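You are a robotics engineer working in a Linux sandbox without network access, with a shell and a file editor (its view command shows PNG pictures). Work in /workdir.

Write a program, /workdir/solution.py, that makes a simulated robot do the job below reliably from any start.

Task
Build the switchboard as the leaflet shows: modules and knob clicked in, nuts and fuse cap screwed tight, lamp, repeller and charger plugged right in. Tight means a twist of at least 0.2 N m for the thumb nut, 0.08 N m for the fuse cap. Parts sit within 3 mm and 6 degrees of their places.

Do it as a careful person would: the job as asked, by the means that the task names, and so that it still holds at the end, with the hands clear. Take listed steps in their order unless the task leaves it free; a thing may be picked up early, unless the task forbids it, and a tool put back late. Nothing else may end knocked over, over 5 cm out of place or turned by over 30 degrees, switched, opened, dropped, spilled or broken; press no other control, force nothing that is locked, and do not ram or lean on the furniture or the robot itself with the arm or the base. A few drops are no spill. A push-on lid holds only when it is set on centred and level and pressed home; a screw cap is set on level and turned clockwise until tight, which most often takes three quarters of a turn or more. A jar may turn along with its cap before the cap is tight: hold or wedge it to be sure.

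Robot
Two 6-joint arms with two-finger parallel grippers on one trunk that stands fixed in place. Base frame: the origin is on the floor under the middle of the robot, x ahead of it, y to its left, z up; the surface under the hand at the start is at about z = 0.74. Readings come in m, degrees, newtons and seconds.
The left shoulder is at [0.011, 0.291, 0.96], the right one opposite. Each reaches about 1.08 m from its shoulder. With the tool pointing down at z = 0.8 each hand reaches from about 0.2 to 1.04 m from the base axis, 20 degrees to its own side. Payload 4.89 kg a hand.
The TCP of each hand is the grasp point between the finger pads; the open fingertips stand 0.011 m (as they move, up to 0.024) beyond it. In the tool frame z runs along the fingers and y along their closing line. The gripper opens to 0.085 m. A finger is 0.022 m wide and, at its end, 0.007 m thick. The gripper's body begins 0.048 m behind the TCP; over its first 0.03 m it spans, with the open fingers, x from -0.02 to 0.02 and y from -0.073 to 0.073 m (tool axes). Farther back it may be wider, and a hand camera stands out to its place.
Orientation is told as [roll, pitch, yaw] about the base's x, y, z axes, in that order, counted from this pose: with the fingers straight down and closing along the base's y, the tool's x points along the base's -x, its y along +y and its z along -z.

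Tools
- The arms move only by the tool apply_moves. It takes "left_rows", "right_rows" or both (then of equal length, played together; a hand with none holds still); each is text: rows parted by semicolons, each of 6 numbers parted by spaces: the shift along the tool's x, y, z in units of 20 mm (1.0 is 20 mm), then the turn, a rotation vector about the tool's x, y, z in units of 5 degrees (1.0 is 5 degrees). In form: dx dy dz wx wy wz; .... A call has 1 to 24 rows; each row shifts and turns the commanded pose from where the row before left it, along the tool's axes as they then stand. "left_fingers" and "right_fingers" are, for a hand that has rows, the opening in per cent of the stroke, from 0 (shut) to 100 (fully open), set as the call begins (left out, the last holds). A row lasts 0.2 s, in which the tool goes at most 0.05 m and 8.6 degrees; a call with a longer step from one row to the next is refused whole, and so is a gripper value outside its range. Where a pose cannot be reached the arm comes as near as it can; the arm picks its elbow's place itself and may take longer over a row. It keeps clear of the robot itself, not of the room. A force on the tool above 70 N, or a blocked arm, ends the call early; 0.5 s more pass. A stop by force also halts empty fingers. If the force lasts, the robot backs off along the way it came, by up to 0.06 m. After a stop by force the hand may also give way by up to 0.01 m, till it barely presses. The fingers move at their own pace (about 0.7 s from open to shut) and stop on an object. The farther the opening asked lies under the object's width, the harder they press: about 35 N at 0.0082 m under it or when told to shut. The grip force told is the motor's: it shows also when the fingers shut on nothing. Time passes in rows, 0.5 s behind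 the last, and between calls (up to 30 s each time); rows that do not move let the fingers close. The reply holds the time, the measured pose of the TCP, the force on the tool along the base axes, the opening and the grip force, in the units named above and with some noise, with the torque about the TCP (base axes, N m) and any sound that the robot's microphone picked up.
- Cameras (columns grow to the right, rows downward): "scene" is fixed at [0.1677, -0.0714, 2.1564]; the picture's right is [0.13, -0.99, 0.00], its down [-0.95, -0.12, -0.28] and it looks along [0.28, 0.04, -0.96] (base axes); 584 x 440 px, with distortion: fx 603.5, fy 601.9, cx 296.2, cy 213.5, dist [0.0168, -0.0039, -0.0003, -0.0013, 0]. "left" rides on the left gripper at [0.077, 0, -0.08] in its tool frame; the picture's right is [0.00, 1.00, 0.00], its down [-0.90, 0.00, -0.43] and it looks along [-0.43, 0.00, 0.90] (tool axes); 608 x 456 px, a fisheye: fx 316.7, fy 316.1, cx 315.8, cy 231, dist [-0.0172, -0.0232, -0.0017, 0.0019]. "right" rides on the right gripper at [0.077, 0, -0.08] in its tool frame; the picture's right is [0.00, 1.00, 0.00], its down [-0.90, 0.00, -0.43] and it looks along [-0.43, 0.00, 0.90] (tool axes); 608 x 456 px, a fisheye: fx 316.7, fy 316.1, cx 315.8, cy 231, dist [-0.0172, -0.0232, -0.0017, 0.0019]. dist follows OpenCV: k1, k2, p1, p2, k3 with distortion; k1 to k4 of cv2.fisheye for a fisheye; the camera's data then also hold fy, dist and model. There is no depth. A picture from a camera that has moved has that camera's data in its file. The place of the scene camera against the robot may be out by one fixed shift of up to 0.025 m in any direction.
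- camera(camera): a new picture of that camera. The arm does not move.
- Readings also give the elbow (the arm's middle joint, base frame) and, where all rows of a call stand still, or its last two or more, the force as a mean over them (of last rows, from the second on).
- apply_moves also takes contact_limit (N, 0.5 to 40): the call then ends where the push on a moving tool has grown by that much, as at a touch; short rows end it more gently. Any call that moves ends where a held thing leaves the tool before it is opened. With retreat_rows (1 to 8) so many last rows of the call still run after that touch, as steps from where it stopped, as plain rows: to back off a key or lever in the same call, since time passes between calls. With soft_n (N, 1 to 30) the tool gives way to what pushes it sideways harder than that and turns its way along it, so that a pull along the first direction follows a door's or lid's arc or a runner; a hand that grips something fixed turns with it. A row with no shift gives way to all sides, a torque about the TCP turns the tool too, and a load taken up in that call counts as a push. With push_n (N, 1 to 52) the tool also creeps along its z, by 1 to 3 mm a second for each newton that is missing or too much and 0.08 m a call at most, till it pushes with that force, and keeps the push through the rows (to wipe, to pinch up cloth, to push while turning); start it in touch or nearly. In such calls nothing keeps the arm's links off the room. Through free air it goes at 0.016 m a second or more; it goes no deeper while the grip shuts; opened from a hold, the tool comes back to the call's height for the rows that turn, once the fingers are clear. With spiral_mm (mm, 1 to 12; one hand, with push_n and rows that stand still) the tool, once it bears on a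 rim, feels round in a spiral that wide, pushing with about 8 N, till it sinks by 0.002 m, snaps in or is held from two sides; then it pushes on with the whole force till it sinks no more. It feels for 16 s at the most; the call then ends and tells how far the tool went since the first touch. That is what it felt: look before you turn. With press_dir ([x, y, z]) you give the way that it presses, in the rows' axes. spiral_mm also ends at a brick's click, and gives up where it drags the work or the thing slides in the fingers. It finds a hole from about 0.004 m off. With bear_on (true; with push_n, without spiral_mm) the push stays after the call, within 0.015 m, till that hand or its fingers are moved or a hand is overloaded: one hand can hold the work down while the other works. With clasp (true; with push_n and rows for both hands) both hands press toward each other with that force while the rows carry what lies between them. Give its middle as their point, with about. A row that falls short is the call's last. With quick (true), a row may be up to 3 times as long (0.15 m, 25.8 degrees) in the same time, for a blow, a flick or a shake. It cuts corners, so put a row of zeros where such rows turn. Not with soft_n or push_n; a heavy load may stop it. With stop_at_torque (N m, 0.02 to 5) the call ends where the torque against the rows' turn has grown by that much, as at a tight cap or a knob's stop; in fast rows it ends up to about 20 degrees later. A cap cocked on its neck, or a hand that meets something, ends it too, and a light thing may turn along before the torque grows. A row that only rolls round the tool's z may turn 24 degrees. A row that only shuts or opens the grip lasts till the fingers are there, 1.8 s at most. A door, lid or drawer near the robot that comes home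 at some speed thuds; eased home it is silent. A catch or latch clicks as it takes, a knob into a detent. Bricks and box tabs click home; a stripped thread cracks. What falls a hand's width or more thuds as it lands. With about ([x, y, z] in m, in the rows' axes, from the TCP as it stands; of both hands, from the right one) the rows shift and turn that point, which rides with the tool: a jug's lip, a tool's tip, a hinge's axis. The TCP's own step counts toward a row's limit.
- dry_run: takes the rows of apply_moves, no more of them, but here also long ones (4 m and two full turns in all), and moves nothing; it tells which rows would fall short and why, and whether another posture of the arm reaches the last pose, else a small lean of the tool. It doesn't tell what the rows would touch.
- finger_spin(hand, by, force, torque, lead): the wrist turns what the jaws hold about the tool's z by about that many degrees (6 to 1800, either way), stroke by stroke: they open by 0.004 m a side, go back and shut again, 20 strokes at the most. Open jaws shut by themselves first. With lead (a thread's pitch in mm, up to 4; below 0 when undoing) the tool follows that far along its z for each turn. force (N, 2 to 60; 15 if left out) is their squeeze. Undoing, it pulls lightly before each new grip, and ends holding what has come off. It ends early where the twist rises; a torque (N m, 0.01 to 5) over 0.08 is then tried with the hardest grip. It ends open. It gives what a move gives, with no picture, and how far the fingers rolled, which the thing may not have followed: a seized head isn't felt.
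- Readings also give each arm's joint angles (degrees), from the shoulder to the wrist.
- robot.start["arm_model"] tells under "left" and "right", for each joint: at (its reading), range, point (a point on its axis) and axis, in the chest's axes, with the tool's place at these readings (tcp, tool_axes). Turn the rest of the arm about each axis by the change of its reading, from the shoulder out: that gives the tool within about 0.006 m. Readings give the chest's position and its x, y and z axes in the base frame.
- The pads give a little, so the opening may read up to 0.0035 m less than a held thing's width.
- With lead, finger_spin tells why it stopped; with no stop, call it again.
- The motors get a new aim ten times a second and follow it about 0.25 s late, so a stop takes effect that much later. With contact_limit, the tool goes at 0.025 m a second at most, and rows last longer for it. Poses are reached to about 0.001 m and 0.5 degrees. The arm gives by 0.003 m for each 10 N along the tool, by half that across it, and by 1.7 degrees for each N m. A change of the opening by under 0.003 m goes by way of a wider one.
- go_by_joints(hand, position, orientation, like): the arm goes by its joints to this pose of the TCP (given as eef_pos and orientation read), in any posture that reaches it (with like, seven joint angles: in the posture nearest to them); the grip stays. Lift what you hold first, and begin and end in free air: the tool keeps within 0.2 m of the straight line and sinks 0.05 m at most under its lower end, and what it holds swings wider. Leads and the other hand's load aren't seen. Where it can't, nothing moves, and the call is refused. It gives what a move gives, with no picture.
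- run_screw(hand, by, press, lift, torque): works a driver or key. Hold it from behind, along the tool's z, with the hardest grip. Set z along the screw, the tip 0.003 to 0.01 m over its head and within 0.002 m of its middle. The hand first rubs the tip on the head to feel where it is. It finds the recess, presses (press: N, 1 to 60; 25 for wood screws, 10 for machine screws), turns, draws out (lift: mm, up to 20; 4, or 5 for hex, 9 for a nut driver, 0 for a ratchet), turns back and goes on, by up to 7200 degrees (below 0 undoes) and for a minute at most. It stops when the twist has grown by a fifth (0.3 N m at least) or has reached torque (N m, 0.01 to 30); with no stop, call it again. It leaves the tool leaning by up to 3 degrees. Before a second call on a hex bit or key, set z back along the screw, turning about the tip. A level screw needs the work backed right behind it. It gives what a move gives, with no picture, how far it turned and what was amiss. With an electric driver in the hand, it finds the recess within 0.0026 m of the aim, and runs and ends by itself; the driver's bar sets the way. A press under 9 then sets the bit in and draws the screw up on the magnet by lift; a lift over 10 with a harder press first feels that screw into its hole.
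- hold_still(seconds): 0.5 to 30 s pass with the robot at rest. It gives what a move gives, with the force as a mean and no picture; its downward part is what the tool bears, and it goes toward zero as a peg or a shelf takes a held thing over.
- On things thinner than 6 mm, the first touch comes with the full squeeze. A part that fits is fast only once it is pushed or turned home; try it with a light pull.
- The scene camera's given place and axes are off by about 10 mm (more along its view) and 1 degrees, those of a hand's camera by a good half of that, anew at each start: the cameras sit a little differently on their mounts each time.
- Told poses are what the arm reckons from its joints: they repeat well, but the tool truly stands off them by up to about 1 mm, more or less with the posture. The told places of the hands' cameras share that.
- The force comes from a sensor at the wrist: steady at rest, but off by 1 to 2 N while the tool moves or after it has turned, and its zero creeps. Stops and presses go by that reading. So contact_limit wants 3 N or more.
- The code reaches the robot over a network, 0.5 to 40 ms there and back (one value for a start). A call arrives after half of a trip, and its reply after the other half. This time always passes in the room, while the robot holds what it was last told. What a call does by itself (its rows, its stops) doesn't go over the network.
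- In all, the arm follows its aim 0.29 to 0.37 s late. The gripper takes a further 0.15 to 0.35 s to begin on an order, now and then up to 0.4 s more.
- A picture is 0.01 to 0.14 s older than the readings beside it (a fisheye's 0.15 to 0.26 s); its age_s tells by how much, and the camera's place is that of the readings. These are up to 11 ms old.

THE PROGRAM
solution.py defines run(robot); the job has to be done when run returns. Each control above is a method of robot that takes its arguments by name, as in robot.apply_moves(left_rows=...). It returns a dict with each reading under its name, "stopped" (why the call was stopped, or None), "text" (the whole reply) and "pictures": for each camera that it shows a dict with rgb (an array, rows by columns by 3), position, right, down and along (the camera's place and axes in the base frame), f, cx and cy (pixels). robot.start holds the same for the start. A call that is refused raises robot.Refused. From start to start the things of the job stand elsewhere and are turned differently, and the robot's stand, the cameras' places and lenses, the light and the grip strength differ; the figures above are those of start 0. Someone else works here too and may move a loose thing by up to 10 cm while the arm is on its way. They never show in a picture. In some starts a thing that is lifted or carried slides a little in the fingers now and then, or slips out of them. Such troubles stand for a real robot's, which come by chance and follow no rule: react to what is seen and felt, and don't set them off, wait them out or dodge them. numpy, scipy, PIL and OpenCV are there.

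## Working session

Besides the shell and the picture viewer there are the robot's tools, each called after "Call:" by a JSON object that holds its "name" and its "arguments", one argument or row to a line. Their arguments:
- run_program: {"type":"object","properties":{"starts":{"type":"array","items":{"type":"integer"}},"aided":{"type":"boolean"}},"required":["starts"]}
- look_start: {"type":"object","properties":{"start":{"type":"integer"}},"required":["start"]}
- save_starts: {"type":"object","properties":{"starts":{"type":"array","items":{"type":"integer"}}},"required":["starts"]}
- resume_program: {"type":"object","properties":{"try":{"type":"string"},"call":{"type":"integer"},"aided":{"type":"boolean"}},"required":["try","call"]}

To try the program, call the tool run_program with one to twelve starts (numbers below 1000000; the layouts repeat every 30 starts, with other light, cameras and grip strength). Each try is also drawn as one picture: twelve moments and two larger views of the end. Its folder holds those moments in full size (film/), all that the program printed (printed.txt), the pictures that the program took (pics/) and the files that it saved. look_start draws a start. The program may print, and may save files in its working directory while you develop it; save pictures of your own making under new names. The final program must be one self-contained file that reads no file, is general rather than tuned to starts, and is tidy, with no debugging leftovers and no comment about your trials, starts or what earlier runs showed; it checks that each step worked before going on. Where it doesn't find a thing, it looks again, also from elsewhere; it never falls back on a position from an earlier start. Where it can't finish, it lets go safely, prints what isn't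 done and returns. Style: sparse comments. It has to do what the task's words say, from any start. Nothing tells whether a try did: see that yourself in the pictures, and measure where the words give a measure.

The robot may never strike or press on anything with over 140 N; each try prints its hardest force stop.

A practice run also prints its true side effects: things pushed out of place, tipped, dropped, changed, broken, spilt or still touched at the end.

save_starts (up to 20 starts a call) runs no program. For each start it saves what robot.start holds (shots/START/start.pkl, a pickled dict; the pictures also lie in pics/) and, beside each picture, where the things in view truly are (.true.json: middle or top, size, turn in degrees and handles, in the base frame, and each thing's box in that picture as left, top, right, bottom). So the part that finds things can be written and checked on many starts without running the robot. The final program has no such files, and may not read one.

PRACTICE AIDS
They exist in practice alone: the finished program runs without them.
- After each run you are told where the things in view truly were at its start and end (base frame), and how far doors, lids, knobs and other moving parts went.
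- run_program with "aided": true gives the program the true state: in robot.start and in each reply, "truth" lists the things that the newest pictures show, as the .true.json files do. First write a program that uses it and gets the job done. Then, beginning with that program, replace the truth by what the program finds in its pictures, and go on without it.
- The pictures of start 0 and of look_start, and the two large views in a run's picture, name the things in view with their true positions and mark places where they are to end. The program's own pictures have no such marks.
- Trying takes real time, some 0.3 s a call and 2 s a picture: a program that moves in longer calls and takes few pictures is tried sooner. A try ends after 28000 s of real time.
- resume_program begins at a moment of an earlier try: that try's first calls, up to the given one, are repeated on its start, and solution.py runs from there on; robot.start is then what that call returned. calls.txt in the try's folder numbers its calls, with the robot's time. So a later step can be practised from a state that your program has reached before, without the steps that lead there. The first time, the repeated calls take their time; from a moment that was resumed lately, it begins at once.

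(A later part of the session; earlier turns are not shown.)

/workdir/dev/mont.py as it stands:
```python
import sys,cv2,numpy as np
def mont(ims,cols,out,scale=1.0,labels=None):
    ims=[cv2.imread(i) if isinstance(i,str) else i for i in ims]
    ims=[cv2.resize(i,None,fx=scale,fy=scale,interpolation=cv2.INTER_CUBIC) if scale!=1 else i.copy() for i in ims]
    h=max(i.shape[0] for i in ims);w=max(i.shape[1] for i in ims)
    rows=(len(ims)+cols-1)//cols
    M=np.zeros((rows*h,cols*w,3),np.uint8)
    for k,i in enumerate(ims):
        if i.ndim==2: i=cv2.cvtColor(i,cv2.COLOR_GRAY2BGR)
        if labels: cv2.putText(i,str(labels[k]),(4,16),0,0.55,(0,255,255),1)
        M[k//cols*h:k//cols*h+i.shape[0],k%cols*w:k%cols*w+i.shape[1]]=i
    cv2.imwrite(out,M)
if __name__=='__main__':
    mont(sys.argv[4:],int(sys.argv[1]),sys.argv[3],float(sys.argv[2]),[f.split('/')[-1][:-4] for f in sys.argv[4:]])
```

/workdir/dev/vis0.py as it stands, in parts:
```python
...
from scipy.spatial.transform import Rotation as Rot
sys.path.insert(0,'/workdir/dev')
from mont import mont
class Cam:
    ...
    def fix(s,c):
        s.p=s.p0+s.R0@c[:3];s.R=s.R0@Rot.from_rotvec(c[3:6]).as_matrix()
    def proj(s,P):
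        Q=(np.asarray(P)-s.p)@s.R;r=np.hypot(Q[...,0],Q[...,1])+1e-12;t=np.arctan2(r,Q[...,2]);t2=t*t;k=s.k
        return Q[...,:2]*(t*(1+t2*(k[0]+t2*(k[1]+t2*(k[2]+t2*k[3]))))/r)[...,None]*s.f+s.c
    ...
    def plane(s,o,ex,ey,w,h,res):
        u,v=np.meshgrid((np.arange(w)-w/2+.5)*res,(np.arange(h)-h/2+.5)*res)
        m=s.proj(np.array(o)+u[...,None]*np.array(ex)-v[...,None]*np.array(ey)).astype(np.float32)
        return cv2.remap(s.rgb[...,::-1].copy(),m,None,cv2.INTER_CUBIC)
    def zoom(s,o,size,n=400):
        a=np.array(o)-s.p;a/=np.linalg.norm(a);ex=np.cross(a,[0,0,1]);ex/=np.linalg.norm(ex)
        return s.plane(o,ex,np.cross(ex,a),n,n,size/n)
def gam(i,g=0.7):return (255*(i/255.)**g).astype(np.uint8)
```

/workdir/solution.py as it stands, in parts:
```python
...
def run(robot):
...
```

View /workdir/view/a.png

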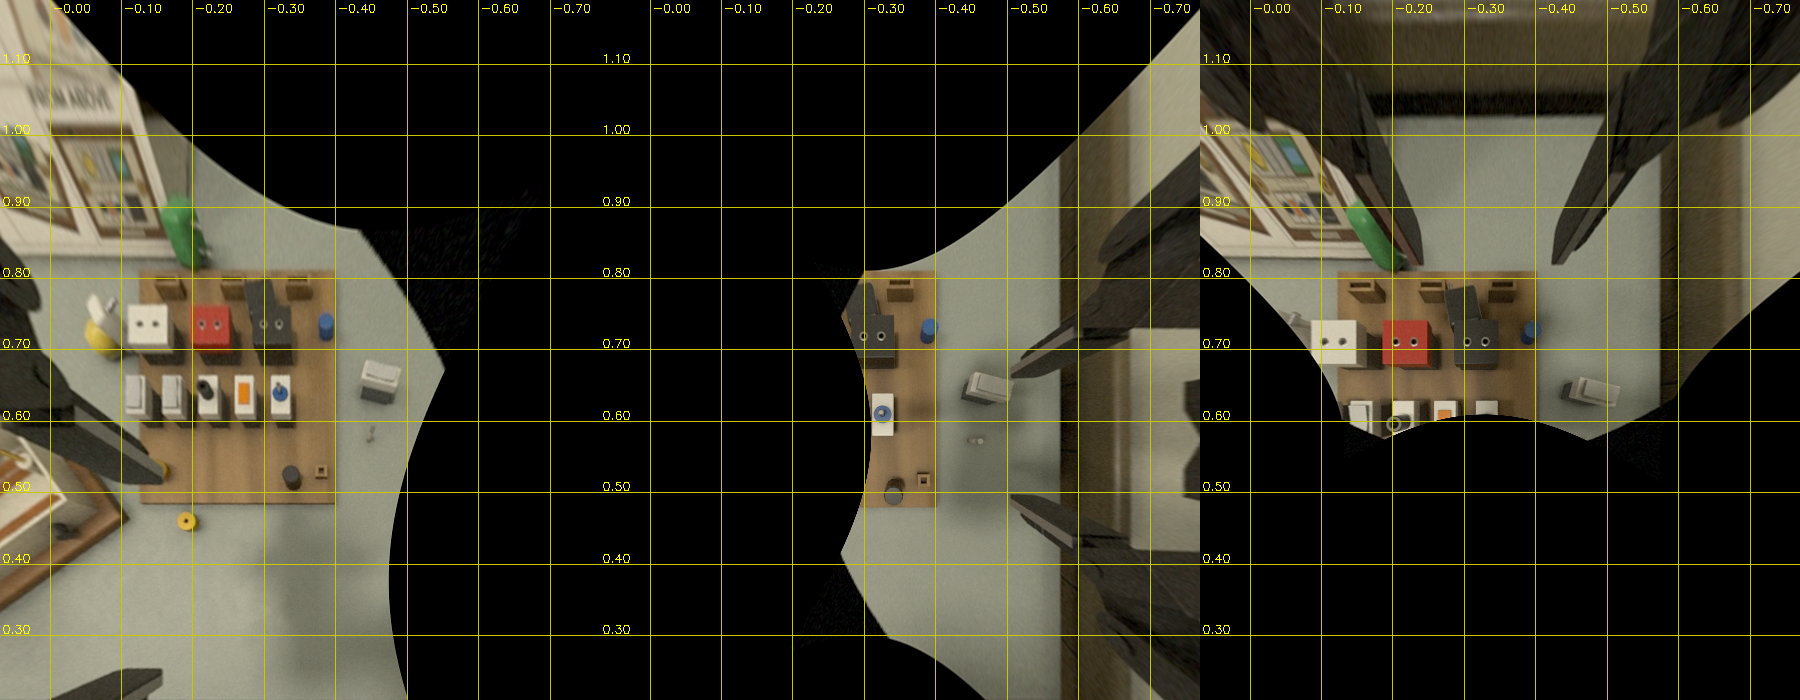

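```bash
cd /workdir; mkdir -p src
cat > src/a_geom.py <<'E'
"""Builds the switchboard of the leaflet with two arms and their hand cameras."""
import itertools

import cv2
import numpy as np
from scipy import ndimage
from scipy.spatial import ConvexHull
from scipy.spatial.transform import Rotation

MM = 1e-3
EX, EY, EZ = np.eye(3)


class Trouble(Exception):
    """A step did not work out."""


# ---------------------------------------------------------------- poses

def pose(R=None, p=(0, 0, 0)):
    T = np.eye(4)
    if R is not None:
        T[:3, :3] = R
    T[:3, 3] = p
    return T


def shift(x=0.0, y=0.0, z=0.0):
    return pose(p=(x, y, z))


def rotation(vector):
    return cv2.Rodrigues(np.asarray(vector, float))[0]


def turn(axis, degrees):
    return pose(rotation(np.radians(degrees) * np.asarray(axis, float)))


def rotvec(R):
    return Rotation.from_matrix(R[:3, :3]).as_rotvec()


def inverse(T):
    return pose(T[:3, :3].T, -T[:3, :3].T @ T[:3, 3])


def apply(T, points):
    return np.asarray(points) @ T[:3, :3].T + T[:3, 3]


def norm(v):
    return np.linalg.norm(v, axis=-1)


def unit(v):
    return v / (norm(v)[..., None] + 1e-12)


def wrap(degrees, period=360):
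    return (degrees + period / 2) % period - period / 2


def heading(v):
    return np.degrees(np.arctan2(v[1], v[0]))


def angle(a, b):
    return np.degrees(np.arccos(np.clip(unit(a) @ unit(b), -1, 1)))


def gap(A, B):
    """Distance (m) and angle (degrees) between two poses."""
    return norm(A[:3, 3] - B[:3, 3]), np.degrees(norm(rotvec(inverse(A) @ B)))


def about(point, T):
    return shift(*point) @ T @ shift(*-np.asarray(point))


def blend(A, B, share):
    R = A[:3, :3] @ rotation(share * rotvec(inverse(A) @ B))
    return pose(R, A[:3, 3] + share * (B[:3, 3] - A[:3, 3]))


# ---------------------------------------------------------------- shapes

COLOURS = ('bench', 'wood', 'white', 'cream', 'dark', 'grey', 'red', 'green', 'blue', 'sky',
           'yellow', 'brass', 'orange', 'any')
BENCH, WOOD, WHITE, CREAM, DARK, GREY, RED, GREEN, BLUE, SKY, YELLOW, BRASS, ORANGE, ANY = range(len(COLOURS))
NOTHING = -1


class Solid:
    """A convex piece of one colour, given by its corners in mm."""

    def __init__(self, corners, colour, crease=40, pitch=1.5):
        self.colour = colour
        hull = ConvexHull(np.asarray(corners, float) * MM)
        self.corners = hull.points[hull.vertices]
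        self.planes = np.unique(hull.equations.round(7) + 0.0, axis=0)
        self.low, self.high = self.corners.min(0), self.corners.max(0)
        self.centre = (self.low + self.high) / 2
        self.radius = norm(self.corners - self.centre).max()
        self.triangles = hull.points[hull.simplices]
        self.normals = hull.equations[:, :3]
        rows = []
        for i, (simplex, neighbours) in enumerate(zip(hull.simplices, hull.neighbors)):
            for k, j in enumerate(neighbours):
                bend = self.normals[i] @ self.normals[j]
                if j < i or bend > 0.99999:
                    continue
                a, b = hull.points[np.delete(simplex, k)]
                length = norm(b - a)
                count = max(1, round(length / (pitch * MM)))
                rest = [*(b - a) / length, *self.normals[i], *self.normals[j],
                        bend < np.cos(np.radians(crease)), length / count]
                rows += [[*a + (b - a) * (n + 0.5) / count, *rest] for n in range(count)]
        self.edges = np.array(rows)

    def cast(self, origin, rays):
        """Where rays from one origin enter the solid, and through which face."""
        height = self.planes[:, :3] @ origin + self.planes[:, 3]
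        rate = rays @ self.planes[:, :3].T + 1e-15
        t = -height / rate
        entering = np.where(rate < 0, t, -np.inf)
        face = entering.argmax(1)
        near = entering.max(1)
        far = np.where(rate > 0, t, np.inf).min(1)
        return np.where((near < far) & (near > 0), near, np.inf), self.planes[face, :3]

    def distance(self, points):
        return (points @ self.planes[:, :3].T + self.planes[:, 3]).max(-1)


def box(size_x, size_y, z0, z1, colour, x=0.0, y=0.0, **style):
    return Solid(list(itertools.product((x - size_x / 2, x + size_x / 2),
                                        (y - size_y / 2, y + size_y / 2), (z0, z1))), colour, **style)


def lathe(profile, colour, x=0.0, y=0.0, sides=24, **style):
    a = np.arange(sides) * 2 * np.pi / sides
    return Solid([(x + r * c, y + r * s, z) for r, z in profile
                  for c, s in zip(np.cos(a), np.sin(a))], colour, **style)


def rod(diameter, z0, z1, colour, x=0.0, y=0.0):
    return lathe([(diameter / 2, z0), (diameter / 2, z1)], colour, x, y, 32 if diameter > 12 else 16)


def soft_box(size_x, size_y, z0, z1, radius, colour):
    ball = unit(np.array([v for v in itertools.product((0, 1), repeat=3) if any(v)], float)) * radius
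    inner = np.array([size_x, size_y, z1 - z0]) / 2 - radius
    return Solid([(inner + v) * signs + (0, 0, (z0 + z1) / 2) for v in ball
                  for signs in itertools.product((-1, 1), repeat=3)], colour, crease=90)


class Shape:
    """A rigid thing made of solids."""

    def __init__(self, solids):
        self.solids = solids
        self.edges = np.concatenate([s.edges for s in solids])
        self.owner = np.concatenate([np.full(len(s.edges), i) for i, s in enumerate(solids)])
        self.corners = np.concatenate([s.corners for s in solids])
        self.centre = (self.corners.min(0) + self.corners.max(0)) / 2
        self.radius = norm(self.corners - self.centre).max()

    def cast(self, origin, rays):
        """Depth, colour and face normal that each ray meets first."""
        depth = np.full(len(rays), np.inf)
        colour = np.full(len(rays), NOTHING)
        normal = np.zeros((len(rays), 3))
        for solid in self.solids:
            to = solid.centre - origin
            near = np.flatnonzero(to @ to - (rays @ to) ** 2 < solid.radius ** 2)
            if len(near):
                t, n = solid.cast(origin, rays[near])
                first = t < depth[near]
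                hit = near[first]
                depth[hit], colour[hit], normal[hit] = t[first], solid.colour, n[first]
        return depth, colour, normal

    def outline(self, eye, spread=0.003):
        """The edge samples seen from eye: their indices, the way across them and the colours beside them."""
        e = self.edges
        sight = eye - e[:, :3]
        front_a = np.einsum('ij,ij->i', sight, e[:, 6:9]) > 0
        front_b = np.einsum('ij,ij->i', sight, e[:, 9:12]) > 0
        index = np.flatnonzero((front_a != front_b) | (front_a & (e[:, 12] > 0)))
        reach = norm(sight[index])
        rays = -sight[index] / reach[:, None]
        across = np.cross(rays, e[index, 3:6])
        oblique = norm(across) > 0.3
        across = unit(across)
        hits = self.cast(eye, np.concatenate([rays, rays - spread * across, rays + spread * across]))
        depth, colour, normal = (h.reshape(3, len(index), *h.shape[1:]) for h in hits)
        depth = np.minimum(depth, 9)
        sides = eye + depth[1:, :, None] * (rays + np.array([-spread, spread])[:, None, None] * across)
        step = np.abs(np.einsum('ij,ij->i', sides[0] - sides[1], normal[1])) > 0.6 * MM
        differs = (colour[1] != colour[2]) | (np.einsum('ij,ij->i', normal[1], normal[2]) < 0.7) | step
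        keep = oblique & differs & (depth[0] > reach - 0.3 * MM) & (depth[1:].min(0) > reach - 5 * MM)
        return index[keep], across[keep], colour[1:, keep].T

    def distance(self, points):
        return np.min([s.distance(points) for s in self.solids], 0)
E
cat > dev/dimfit.py <<'E'
import sys;sys.path.insert(0,'/workdir/dev');sys.path.insert(0,'/workdir/src')
from vis0 import *
from a_geom import *
def samp(img,uv):
    return cv2.remap(img,uv.astype(np.float32),None,cv2.INTER_LINEAR)
def prep(c):
    c.img=cv2.GaussianBlur(c.rgb.astype(np.float32),(0,0),0.7)
    if not hasattr(c,'mask'):
        m=np.zeros(c.rgb.shape[:2],np.uint8);cv2.circle(m,(316,231),315,1,-1);m[:5]=0;m[:,:5]=0;m[:,-5:]=0
        cv2.fillPoly(m,[np.array([(40,456),(80,350),(135,345),(185,285),(225,285),(222,420),(410,420),(412,285),(455,285),(500,345),(560,350),(590,456)])],0);c.mask=m
def measure(c,sh,T,rng,usemask=True):
    idx,ac,col=sh.outline(apply(inverse(T),c.p));X=apply(T,sh.edges[idx,:3]);t=sh.edges[idx,3:6]@T[:3,:3].T
    uv=c.proj(X);tt=unit(c.proj(X+1e-4*t)-uv);n=np.c_[-tt[:,1],tt[:,0]]
    ok=(uv[:,0]>3)&(uv[:,0]<604)&(uv[:,1]>3)&(uv[:,1]<452)
    if usemask:ok[ok]=c.mask[uv[ok,1].astype(int),uv[ok,0].astype(int)]>0
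    idx,X,uv,n,tt,col=idx[ok],X[ok],uv[ok],n[ok],tt[ok],col[ok]
    if len(idx)==0:return None
    s=np.arange(-rng-1,rng+1.01,.5)
    pr=sum(samp(c.img,uv[:,None]+s[None,:,None]*n[:,None]+k*tt[:,None]) for k in(-1,0,1))/3
    g=norm(pr[:,2:]-pr[:,:-2]);s=s[1:-1]
    pk=(g[:,1:-1]>=g[:,2:])&(g[:,1:-1]>g[:,:-2])&(g[:,1:-1]>4)
    sc=pk*np.sqrt(g[:,1:-1])*np.exp(-.5*(s[1:-1]/rng)**2*2);k=sc.argmax(1)+1;r=np.arange(len(k))
    a,b,d=g[r,k-1],g[r,k],g[r,k+1];off=s[k]+.25*(a-d)/(a-2*b+d-1e-9);w=np.minimum(b/15,1)*(sc.max(1)>0)
    G=np.stack([np.sum((c.proj(X+1e-5*e)-uv)*n,1)/1e-5 for e in np.eye(3)],1)
    return dict(idx=idx,X=X,G=G,off=np.where(w>0,off,0),w=w,uv=uv,n=n,col=col)
def fit(items,D,free,HE,iters,fithe=True,viewsig=0.3e-3):
    """items: dict(f=builder(D)->solids,T=pose,cams=[..],lock=sigmas)"""
    cams=list({id(c):c for it in items for c in it['cams']}.values())
    for c in cams:
        prep(c)
        if not hasattr(c,'dp'):c.dp=np.zeros(3)
    hk=list(HE);nD=len(free);nI=6*len(items);N=nD+nI+6*len(hk)+3*len(cams)
    dB={}
    for it in items:
        f=it['f']
        if f not in dB:
            used=set()
            class Spy(dict):
                def __getitem__(s,k):used.add(k);return dict.__getitem__(s,k)
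            bb=lambda D:np.array([[s.low,s.high] for s in f(D)])
            b0=bb(Spy(D));dB[f]={k:(bb({**D,k:D[k]+.01})-b0)/.01 for k in free if k in used}
    for rng in iters:
        for c in cams:c.fix(HE[c.key]);c.p=c.p+c.dp
        H=np.zeros((N,N));b=np.zeros(N);SH={f:Shape(f(D)) for f in dB};st=[]
        for i,it in enumerate(items):
            sh=it['sh']=SH[it['f']];rs=[]
            for c in it['cams']:
                T=it['T']
                if it.get('tool'):T=shift(*c.dp)@c.tool@T
                m=measure(c,sh,T,rng,not it.get('tool'))
                if m is None:continue
                if 'sel' in it:m['w']=m['w']*it['sel'](sh.edges[m['idx'],:3],m['col'])
                J=np.zeros((len(m['w']),N));G=m['G'];ow=sh.owner[m['idx']]
                lo=np.array([s.low for s in sh.solids])[ow];hi=np.array([s.high for s in sh.solids])[ow];u=(sh.edges[m['idx'],:3]-lo)/(hi-lo)
                for k,d in dB[it['f']].items():J[:,free.index(k)]=np.sum((d[ow,0]*(1-u)+d[ow,1]*u)*(G@T[:3,:3]),1)
                J[:,nD+6*i:nD+6*i+3]=G;J[:,nD+6*i+3:nD+6*i+6]=np.cross(m['X']-T[:3,3],G)
                o=nD+nI+6*hk.index(c.key);J[:,o:o+3]=-G@c.R;J[:,o+3:o+6]=-np.cross(m['X']-c.p,G)@c.R
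                if not it.get('tool'):o=nD+nI+6*len(hk)+3*cams.index(c);J[:,o:o+3]=-G
                w=m['w']/(1+(m['off']/(0.25*rng))**2)**2/0.5**2
                nz=np.flatnonzero(np.abs(J).sum(0));Jn=J[:,nz];H[np.ix_(nz,nz)]+=Jn.T@(Jn*w[:,None]);b[nz]+=Jn.T@(w*m['off']);rs+=list(np.abs(m['off'][m['w']>.3]))
            st.append(np.median(rs) if rs else -1)
        pri=np.r_[np.full(nD,1/(0.15 if rng>4 else 0.5)**2),np.concatenate([1/np.array(it.get('lock',[.005]*3+[.1]*3))**2 for it in items]),np.full(6*len(hk),1/.005**2 if fithe else 1e16),np.full(3*len(cams),30/viewsig**2)]
        b[-3*len(cams):]-=pri[-3*len(cams):]*np.concatenate([c.dp for c in cams])
        x=np.linalg.solve(H+np.diag(pri),b)
        for k,v in zip(free,x):D[k]+=v
        for i,it in enumerate(items):
            d=x[nD+6*i:nD+6*i+6];it['T']=pose(rotation(d[3:])@it['T'][:3,:3],it['T'][:3,3]+d[:3])
        for j,k in enumerate(hk):HE[k]=HE[k]+x[nD+nI+6*j:nD+nI+6*j+6]
        for j,c in enumerate(cams):c.dp=c.dp+x[N-3*len(cams)+3*j:][:3]
    print('med res',np.round(st,2));print({k:round(float(D[k]),2) for k in free})
    for k in hk:print(k,np.round(HE[k][:3]*1e3,2),np.round(np.degrees(HE[k][3:]),3))
    print('view dp rms',np.round(1e3*np.std([c.dp for c in cams],0),2))
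    for it in items:
        if not it.get('tool'):print(it['f'].__name__,np.round(it['T'][:3,3]*1e3,1),np.round(Rot.from_matrix(it['T'][:3,:3]).as_euler('xyz',degrees=True),1))
def draw(c,sh,T,n=420):
    idx,ac,col=sh.outline(apply(inverse(T),c.p));uv=c.proj(apply(T,sh.edges[idx,:3]))
    m=(uv.min(0)+uv.max(0))/2;s=n/((uv.max(0)-uv.min(0)).max()*1.15+6)
    A=np.array([[s,0,n/2-s*m[0]],[0,s,n/2-s*m[1]]]);im=gam(cv2.warpAffine(c.rgb[...,::-1].copy(),A,(n,n),flags=cv2.INTER_CUBIC))
    for p in uv:cv2.circle(im,tuple(int(v) for v in np.round(16*(A@[*p,1]))),14,(255,0,255),-1,cv2.LINE_AA,4)
    return im
def load(f,key=''):
    P=pickle.load(open(f,'rb'));C=[Cam(p) for p in P]
    a=np.array([-.4304,0,.9026]);a/=norm(a);M=pose(np.array([EY,np.cross(a,EY),a]).T,[.07697,0,-.0797])
    for c in C:c.key=key+c.d['arm'];c.tool=pose(c.R0,c.p0)@inverse(M)
    return C
def at(x,y,z,yaw):return shift(x,y,z)@turn(EZ,yaw)
E
cat > dev/fit1.py <<'E'
from dimfit import *
C=load('dev/close0.pkl');HE=pickle.load(open('dev/he0.pkl','rb'))
D=dict(bx=21,by=37,bz=23,hx=23,hy=46,hz=33,sbx=45,shx=47,hole=9.5,ring=8,rx=17,ry=36,rz=36.5,px=14,py=26,pz=35,fd=15,fz=45,fh=7,dd=18,dz=34,sd=6,sz=47,nd=26,nz=14,nh=6,cd=23,cz=25,kd=21,kz=17)
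def base(D):return [box(D['bx'],D['by'],0,D['bz'],DARK),box(D['hx'],D['hy'],D['bz'],D['hz'],WHITE)]
def switch(D):return base(D)+[box(D['rx'],D['ry'],D['hz'],D['rz'],WHITE)]
def pilot(D):return base(D)+[box(D['px'],D['py'],D['hz'],D['pz'],ORANGE)]
def fusem(D):return base(D)+[rod(D['fd'],D['hz'],D['fz'],DARK),rod(D['fh'],D['fz'],D['fz']+.05,ANY)]
def dimmer(D):return base(D)+[rod(D['dd'],D['hz']-1,D['dz'],BLUE),rod(D['sd'],D['dz'],D['sz'],ANY)]
def socket(D):return [box(D['sbx'],D['by'],0,D['bz'],DARK),box(D['shx'],D['hy'],D['bz'],D['hz'],RED)]+[rod(D['ring'],D['hz'],D['hz']+.1,ANY,x=s*D['hole']) for s in(-1,1)]
def nut(D):return [rod(D['nd'],0,D['nz'],BRASS),rod(D['nh'],D['nz'],D['nz']+.05,ANY)]
def cap(D):return [rod(D['cd'],0,D['cz'],DARK)]
def knob(D):return [rod(D['kd'],0,D['kz'],BLUE)]
def item(f,x,y,z=.748,yaw=-90):return dict(f=f,T=at(x,y,z,yaw),cams=[c for c in C[22:] if norm(c.p-[x,y,z+.02])<.21])
items=[item(switch,.603,-.155),item(switch,.603,-.199),item(fusem,.603,-.243),item(pilot,.603,-.287),item(dimmer,.603,-.331),item(socket,.688,-.17),item(socket,.688,-.245),item(socket,.688,-.32),item(nut,.523,-.165),item(cap,.511,-.342),item(knob,.713,-.387),item(switch,.637,-.455,.74,-14)]
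for it in items:it['lock']=[1e-7]*6
fit(items,D,[],HE,[8,6,5,4],viewsig=1e-5)
for it in items:it['lock']=[.002]*3+[1e-6,1e-6,.01]
fit(items,D,list(D),HE,[4,4,3,3,3,2,2,2,2,2])
pickle.dump(HE,open('dev/he1.pkl','wb'))
ims=[]
for i,cs in [(1,[22,24]),(2,[22,24]),(3,[26]),(4,[26,28]),(6,[30,32]),(8,[22]),(9,[44]),(10,[32])]:
    ims+=[draw(C[k],items[i]['sh'],items[i]['T'],380) for k in cs]
mont(ims,4,'view/a.png')
E
time python3 dev/fit1.py
```

```text
med res [0.52 0.45 0.46 0.46 0.52 0.47 0.55 0.62 1.25 0.88 0.85 0.77]
{}
left [-0.1  -1.66 -8.06] [ 0.005 -0.363 -0.053]
right [  1.4   -1.24 -10.58] [ 0.007 -0.222  0.014]
view dp rms [0. 0. 0.]
switch [ 603. -155.  748.] [  0.  -0. -90.]
switch [ 603. -199.  748.] [  0.  -0. -90.]
fusem [ 603. -243.  748.] [  0.  -0. -90.]
pilot [ 603. -287.  748.] [  0.  -0. -90.]
dimmer [ 603. -331.  748.] [  0.  -0. -90.]
socket [ 688. -170.  748.] [ -0.  -0. -90.]
socket [ 688. -245.  748.] [  0.  -0. -90.]
socket [ 688. -320.  748.] [  0.  -0. -90.]
nut [ 523. -165.  748.] [  0.  -0. -90.]
cap [ 511. -342.  748.] [ -0.  -0. -90.]
knob [ 713. -387.  748.] [  0.  -0. -90.]
switch [ 637. -455.  740.] [  0.  -0. -14.]
med res [0.29 0.3  0.25 0.21 0.24 0.26 0.24 0.29 0.22 0.23 0.22 0.29]
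{'bx': 20.99, 'by': 37.87, 'bz': 21.14, 'hx': 22.92, 'hy': 45.85, 'hz': 31.51, 'sbx': 44.95, 'shx': 46.99, 'hole': 9.5, 'ring': 9.39, 'rx': 16.88, 'ry': 35.49, 'rz': 35.3, 'px': 14.05, 'py': 26.3, 'pz': 32.64, 'fd': 15.52, 'fz': 42.84, 'fh': 7.06, 'dd': 19.21, 'dz': 32.9, 'sd': 5.72, 'sz': 44.77, 'nd': 23.98, 'nz': 15.25, 'nh': 5.74, 'cd': 22.51, 'cz': 23.19, 'kd': 20.49, 'kz': 15.07}
left [-0.1  -1.66 -8.06] [ 0.005 -0.363 -0.053]
right [ 1.55 -2.14 -9.98] [-0.154 -0.242  0.034]
view dp rms [0.09 0.1  0.08]
switch [ 602.9 -154.8  748.5] [  0.  -0. -90.]
switch [ 602.9 -198.8  748.6] [  0.   -0.  -89.9]
fusem [ 602.9 -242.8  748.7] [  0.  -0. -90.]
pilot [ 602.9 -286.8  748.7] [  0.  -0. -90.]
dimmer [ 602.9 -330.8  748.8] [ -0.  -0. -90.]
socket [ 687.9 -169.8  748.7] [  0.  -0. -90.]
socket [ 687.8 -244.8  748.7] [  0.  -0. -90.]
socket [ 687.7 -319.8  748.7] [  0.    0.  -89.6]
nut [ 522.9 -164.9  746.1] [  0.    0.  -89.9]
cap [ 511.  -341.9  747.9] [ -0.   -0.  -90.9]
knob [ 712.9 -386.8  747.8] [ -0.   -0.  -90.3]
switch [ 636.5 -455.2  740.7] [ -0.   -0.  -14.3]
real	0m3.893s
user	0m3.895s
sys	0m0.159s
```

View /workdir/view/a.png

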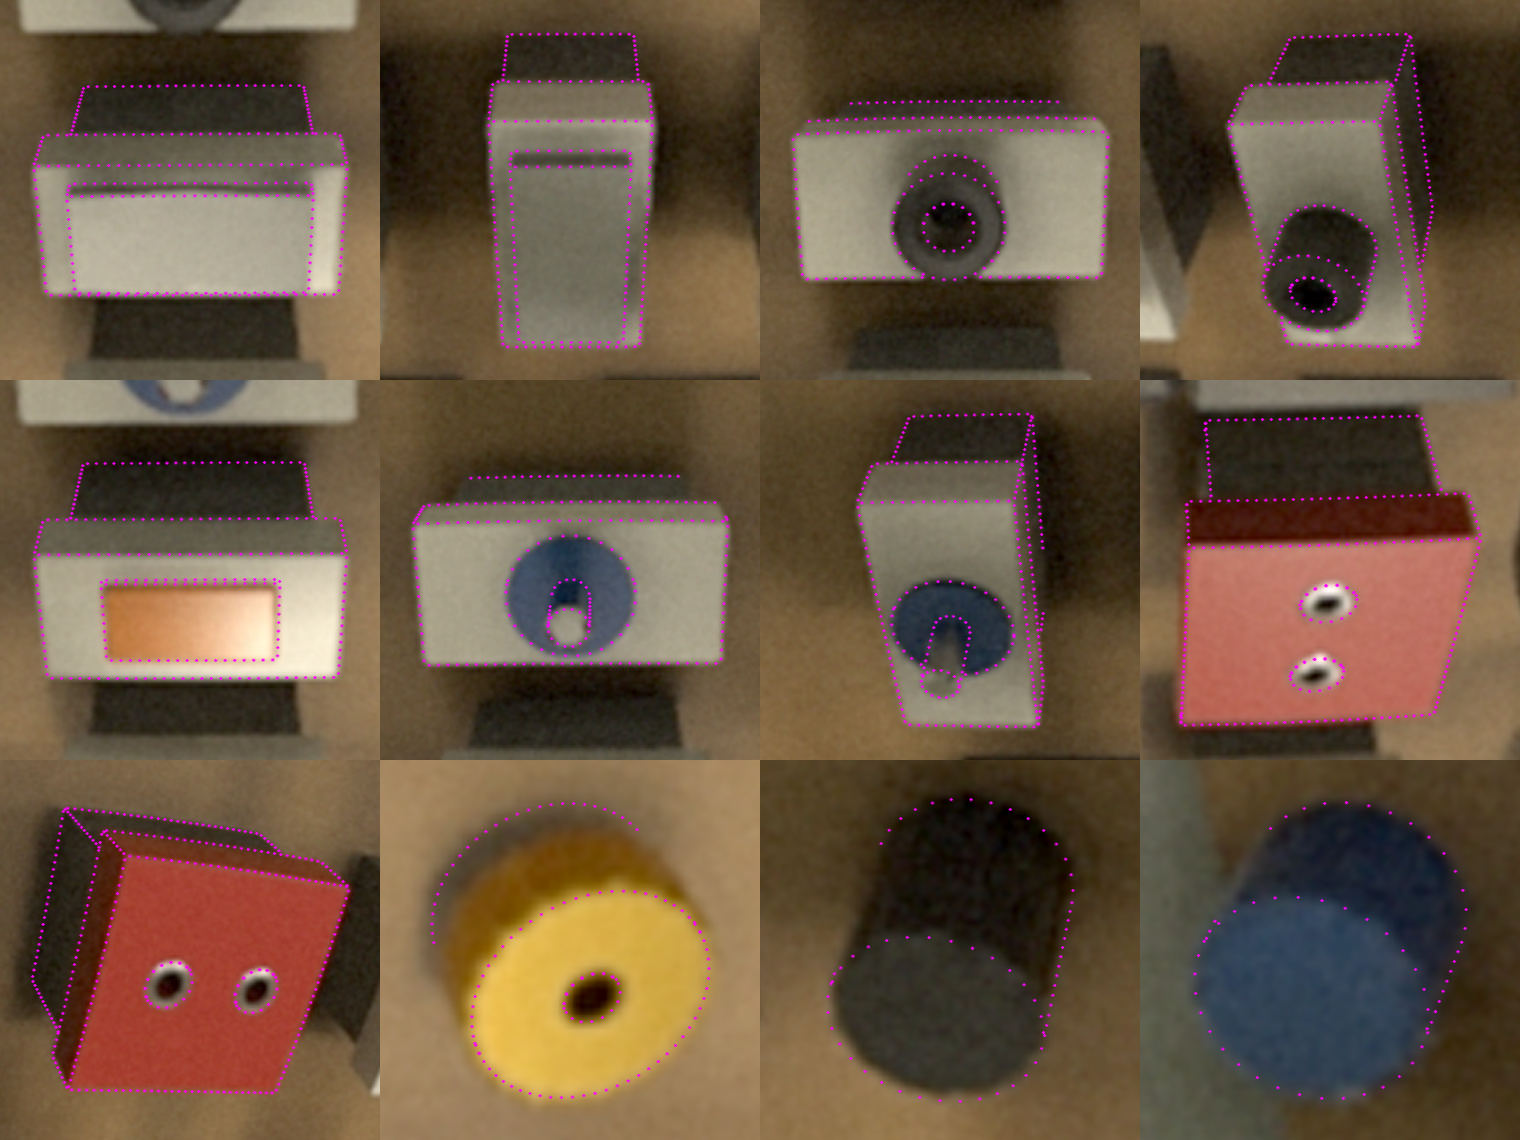

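```bash
cd /workdir; cat > dev/fit2.py <<'E'
from dimfit import *
C=load('dev/close0.pkl');HE=pickle.load(open('dev/he1.pkl','rb'))
for c in C:c.fix(HE[c.key])
def ortho(c,T,z,w=620,h=460,res=.0004):
    im=gam(c.plane(apply(T,[0,0,z]),T[:3,0],T[:3,1],w,h,res))
    for x in range(-120,121,20):
        u=int(w/2+x*1e-3/res);cv2.line(im,(u,h//2-4),(u,h//2+4),(0,255,255));cv2.putText(im,str(x),(u-10,h//2+16),0,.35,(0,255,255))
    for y in range(-80,81,20):
        v=int(h/2-y*1e-3/res);cv2.line(im,(w//2-4,v),(w//2+4,v),(0,255,255));cv2.putText(im,str(y),(w//2+6,v+3),0,.35,(0,255,255))
    return im
B=at(.463,.035,.74,125);G=at(.498,.312,.749,24);V=at(.703,.383,.761,-80)
mont([ortho(C[0],B,.05),ortho(C[4],B,.016),ortho(C[1],B,.02),ortho(C[7],G,.014),ortho(C[12],V,.006),gam(C[6].zoom([.47,.03,.77],.27,460))],3,'view/a.png')
E
python3 dev/fit2.py
```

```text
(no output)
```

View /workdir/view/a.png

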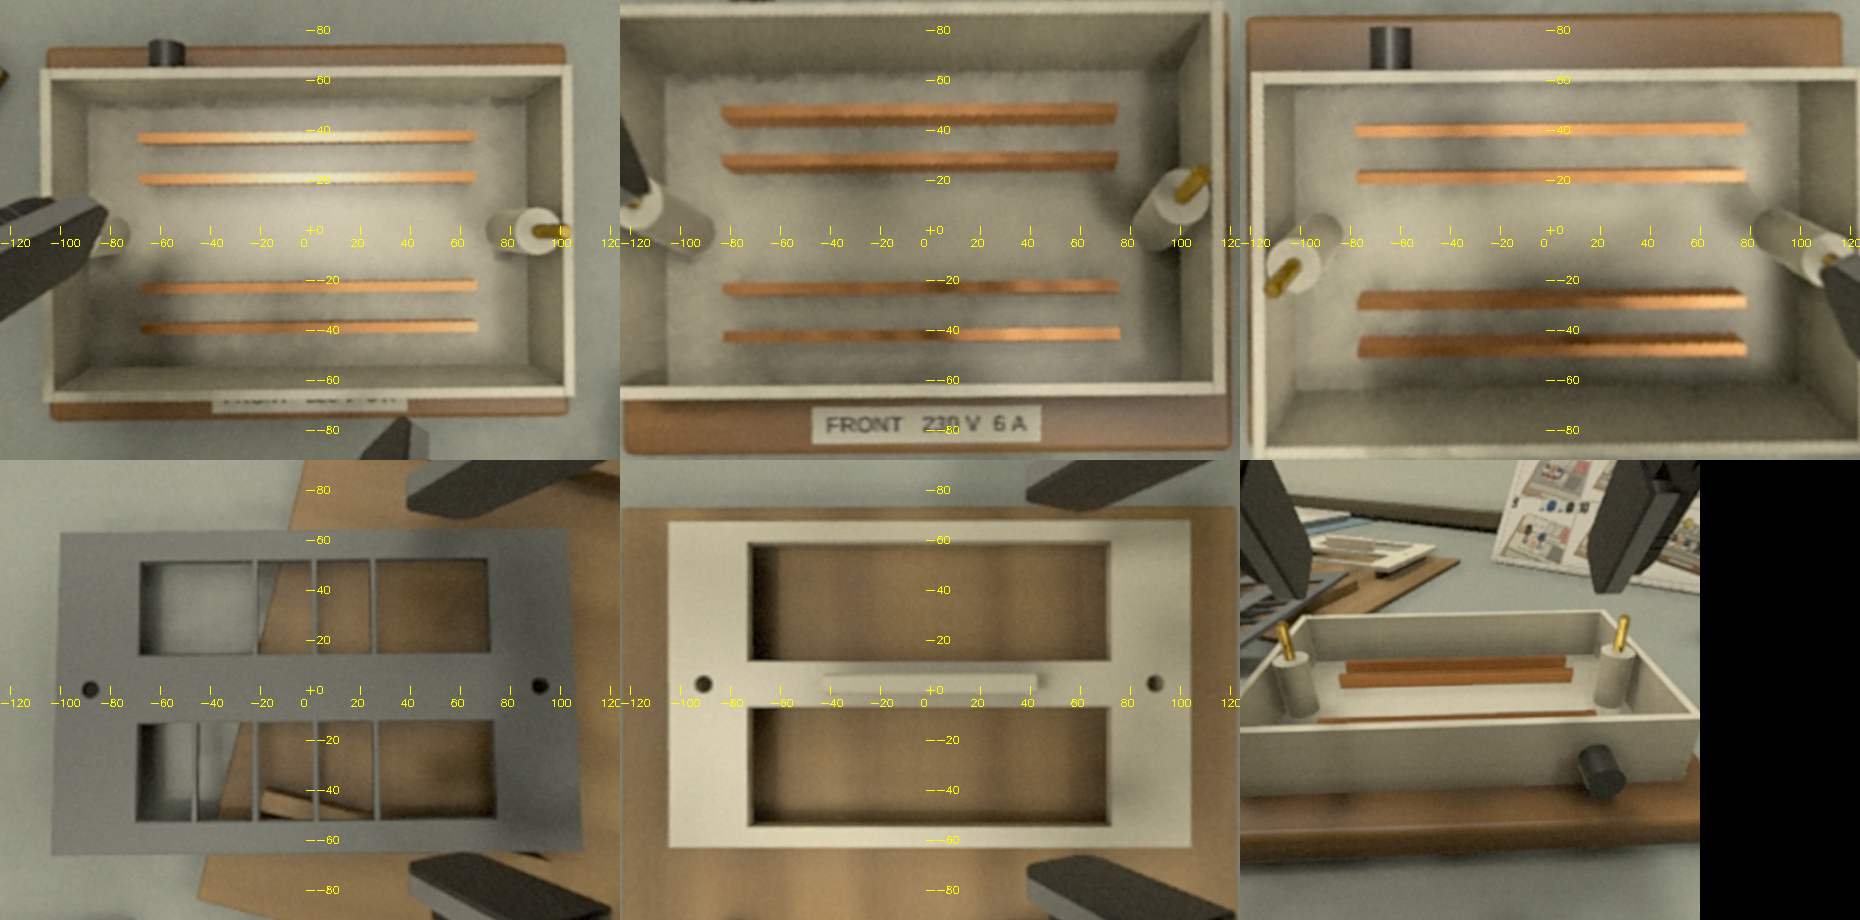

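```bash
cd /workdir; cat > dev/fit2.py <<'E'
from dimfit import *
C=load('dev/close0.pkl');HE=pickle.load(open('dev/he1.pkl','rb'))
D=dict(ox=208,oy=130,wall=4,rim=52,base=15,floor=18,barz=23,barl=154,barw=4,b1=24,b2=42,post=18,st=90,stz=74,gx=208,gy=130,gz=14,gi=13.5,go=52.5,gl=71,div=2,gh=7,vx=208,vy=130,vz=8,vi=9.3,vo=56.7,vl=72.5,hl=80,hw=8,hz=22,vh=7,std=6)
def sbox(D):
    w=D['wall'];s=[box(D['ox'],D['oy'],D['base'],D['floor'],CREAM)]
    for k in(-1,1):
        s+=[box(D['ox'],w,D['floor'],D['rim'],CREAM,y=k*(D['oy']-w)/2),box(w,D['oy']-2*w,D['floor'],D['rim'],CREAM,x=k*(D['ox']-w)/2),rod(D['post'],D['floor'],D['rim'],CREAM,x=k*D['st']),rod(D['std'],D['rim'],D['stz'],BRASS,x=k*D['st'])]
        s+=[box(D['barl'],D['barw'],D['floor'],D['barz'],ORANGE,y=k*D[b]) for b in('b1','b2')]
    return s
def frame(X,Y,z,i,o,l,h,col):
    s=[box(2*l,2*i,0,z,col)]
    for k in(-1,1):s+=[box(2*l,Y/2-o,0,z,col,y=k*(Y/2+o)/2),box(X/2-l,Y,0,z,col,x=k*(X/2+l)/2),rod(h,z,z+.05,ANY,x=k*90)]
    return s
def grid(D):
    return frame(D['gx'],D['gy'],D['gz'],D['gi'],D['go'],D['gl'],D['gh'],GREY)+[box(D['div'],D['go']-D['gi'],0,D['gz'],GREY,x=x,y=k*(D['go']+D['gi'])/2) for k,xs in[(1,(-24,0,24)),(-1,(-48,-24,0,24))] for x in xs]
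def cover(D):return frame(D['vx'],D['vy'],D['vz'],D['vi'],D['vo'],D['vl'],D['vh'],CREAM)+[box(D['hl'],D['hw'],D['vz'],D['hz'],CREAM)]
items=[dict(f=sbox,T=at(.463,.035,.74,125),cams=C[:7],lock=[.002,.002,1e-7,1e-6,1e-6,.01]),dict(f=grid,T=at(.498,.312,.749,24)@turn(EX,-3)@turn(EY,-2.5),cams=C[7:12]),dict(f=cover,T=at(.704,.383,.761,-80),cams=C[12:17],lock=[.002,.002,1e-7,1e-6,1e-6,.01])]
fit(items,D,[],HE,[10,8,8,6,6,5,4],viewsig=1e-5)
fit(items,D,list(D),HE,[5,4,4,3,3,3,2,2,2,2,2])
pickle.dump(HE,open('dev/he2.pkl','wb'))
ims=[draw(C[k],items[i]['sh'],items[i]['T'],600) for i,k in[(0,5),(1,10),(2,13)]]
D=dict(w=22,gap=85.3,t=7,tip=11,len=37.5)
def pads(D):return [box(D['w'],D['t'],D['tip']-D['len'],D['tip'],DARK,y=k*(D['gap']+D['t'])/2) for k in(-1,1)]
it=[dict(f=pads,T=np.eye(4),cams=C[:17]+C[22:],tool=True,lock=[1e-7]*6)]
fit(it,D,list(D),HE,[10,8,8,6,6,5,4,4,4,4,3,3,3,2,2],fithe=False,viewsig=1e-6)
ims+=[draw(C[k],it[0]['sh'],C[k].tool,600) for k in(5,32)]
mont(ims,3,'view/a.png')
E
python3 dev/fit2.py
```

```text
med res [1.25 0.43 1.03]
{}
left [-1.79 -0.47 -7.32] [ 0.323  0.04  -0.282]
right [ 1.55 -2.14 -9.98] [-0.154 -0.242  0.034]
view dp rms [0. 0. 0.]
sbox [464.   34.7 740. ] [  0.   -0.  125.8]
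grid [500.2 312.1 748.7] [-4.   0.1 24.7]
cover [704.7 383.5 761. ] [  0.   -0.  -79.7]
med res [0.27 0.26 0.16]
{'ox': 207.82, 'oy': 129.94, 'wall': 4.0, 'rim': 53.74, 'base': 14.59, 'floor': 21.16, 'barz': 22.54, 'barl': 152.74, 'barw': 3.8, 'b1': 24.82, 'b2': 41.44, 'post': 18.06, 'st': 89.98, 'stz': 73.98, 'gx': 207.99, 'gy': 129.6, 'gz': 13.66, 'gi': 13.43, 'go': 52.5, 'gl': 70.96, 'div': 1.89, 'gh': 6.81, 'vx': 207.89, 'vy': 129.89, 'vz': 5.59, 'vi': 9.04, 'vo': 56.88, 'vl': 72.49, 'hl': 78.69, 'hw': 7.0, 'hz': 20.99, 'vh': 6.68, 'std': 5.66}
left [-1.3  -1.66 -6.99] [ 0.005 -0.138  0.105]
right [ 1.55 -2.14 -9.98] [-0.154 -0.242  0.034]
view dp rms [0.14 0.11 0.18]
sbox [464.8  34.8 740. ] [  0.   -0.  125.3]
grid [500.2 312.1 748.9] [-4.1 -0.  24.3]
cover [704.8 383.5 761. ] [  0.   -0.  -80.1]
med res [0.19]
{'w': 24.56, 'gap': 86.67, 't': 5.08, 'tip': 12.92, 'len': 38.05}
left [-1.3  -1.66 -6.99] [ 0.005 -0.138  0.105]
right [ 1.55 -2.14 -9.98] [-0.154 -0.242  0.034]
view dp rms [0. 0. 0.]
```

View /workdir/view/a.png

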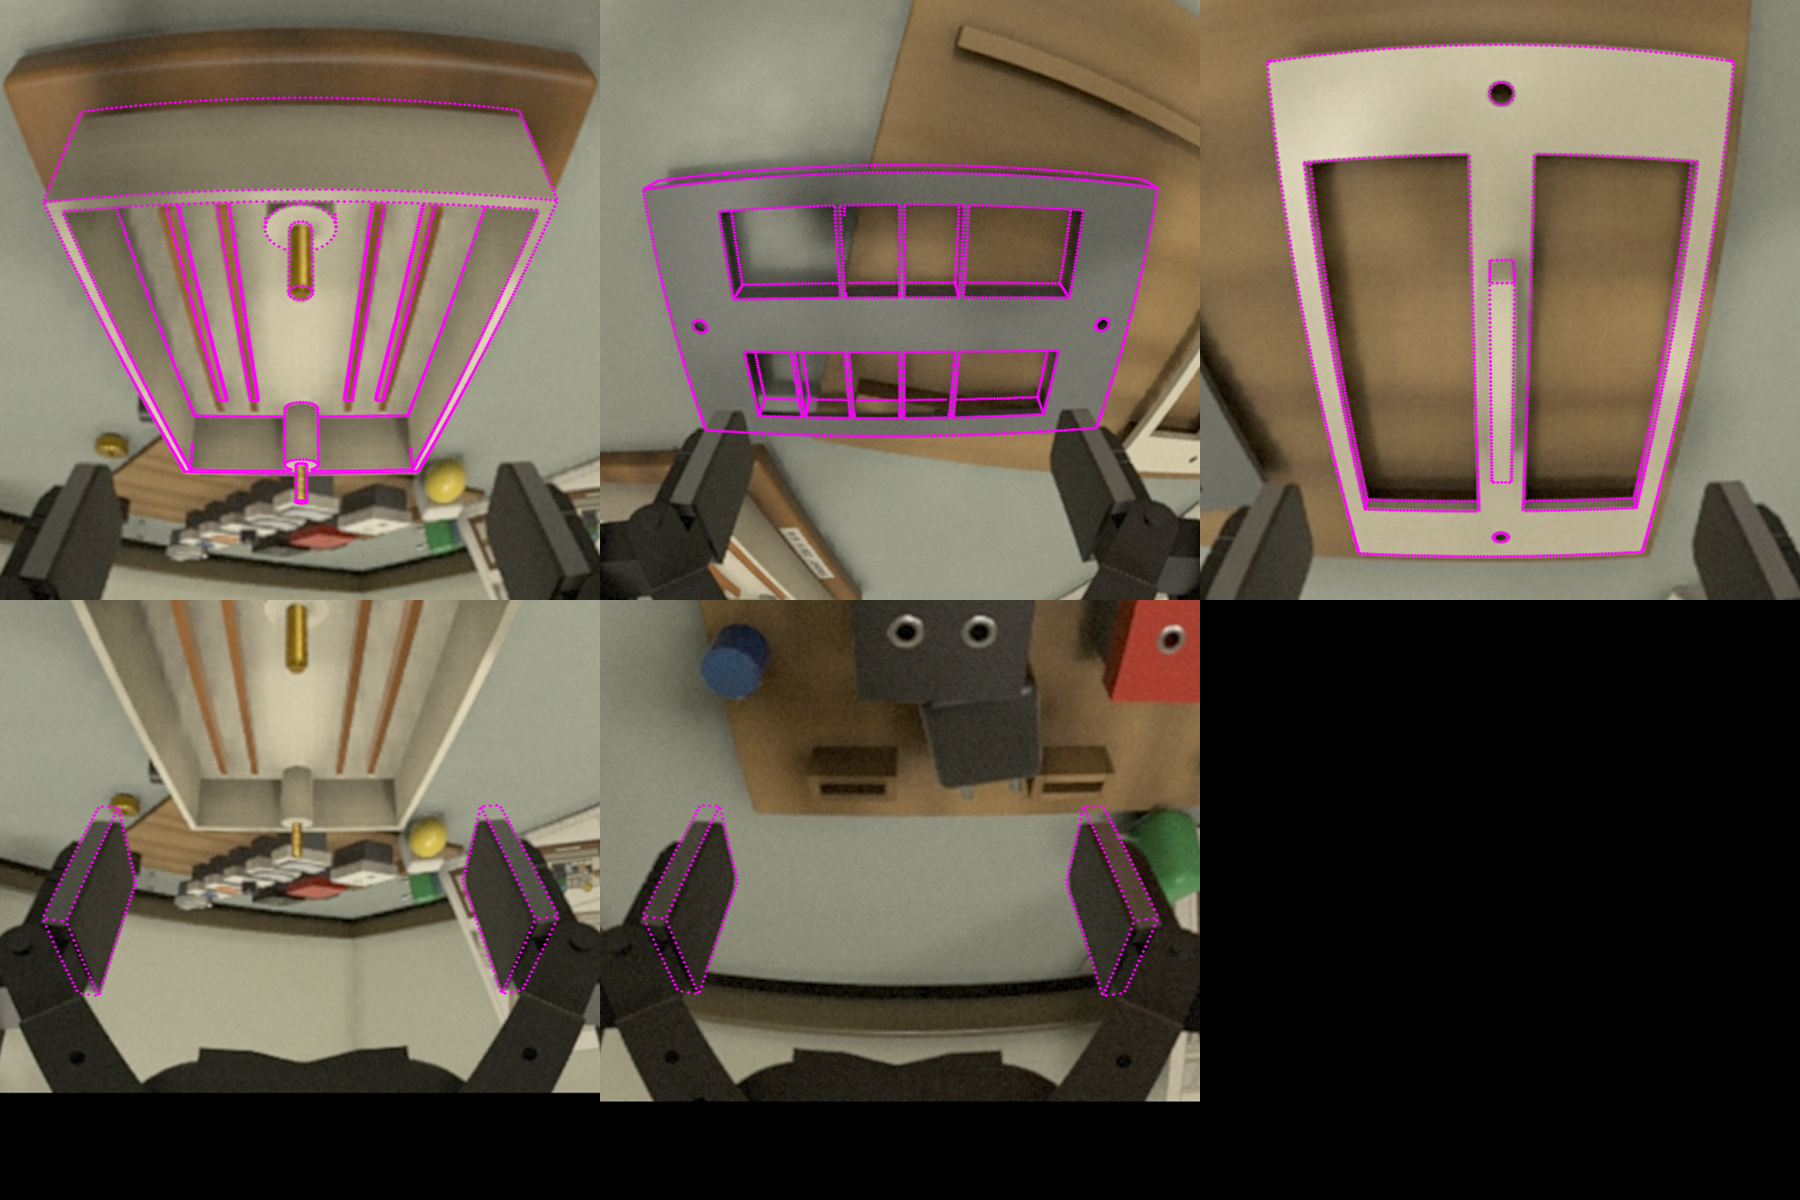

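```bash
cd /workdir; python3 - <<'E'
import sys;sys.path.insert(0,'dev')
from vis0 import *
ims=[];lb=[]
for s in range(9):
    d=pickle.load(open(f'shots/{s}/start.pkl','rb'))
    for a in['left','right']:
        i=gam(d['pictures'][a]['rgb'][250:,40:590,::-1].copy());cv2.line(i,(0,43),(550,43),(0,255,255));cv2.line(i,(276,0),(276,206),(0,255,255));ims.append(i);lb.append(f'{s}{a}')
mont(ims[:12],3,'view/a.png',1,lb)
E
```

```text
(no output)
```

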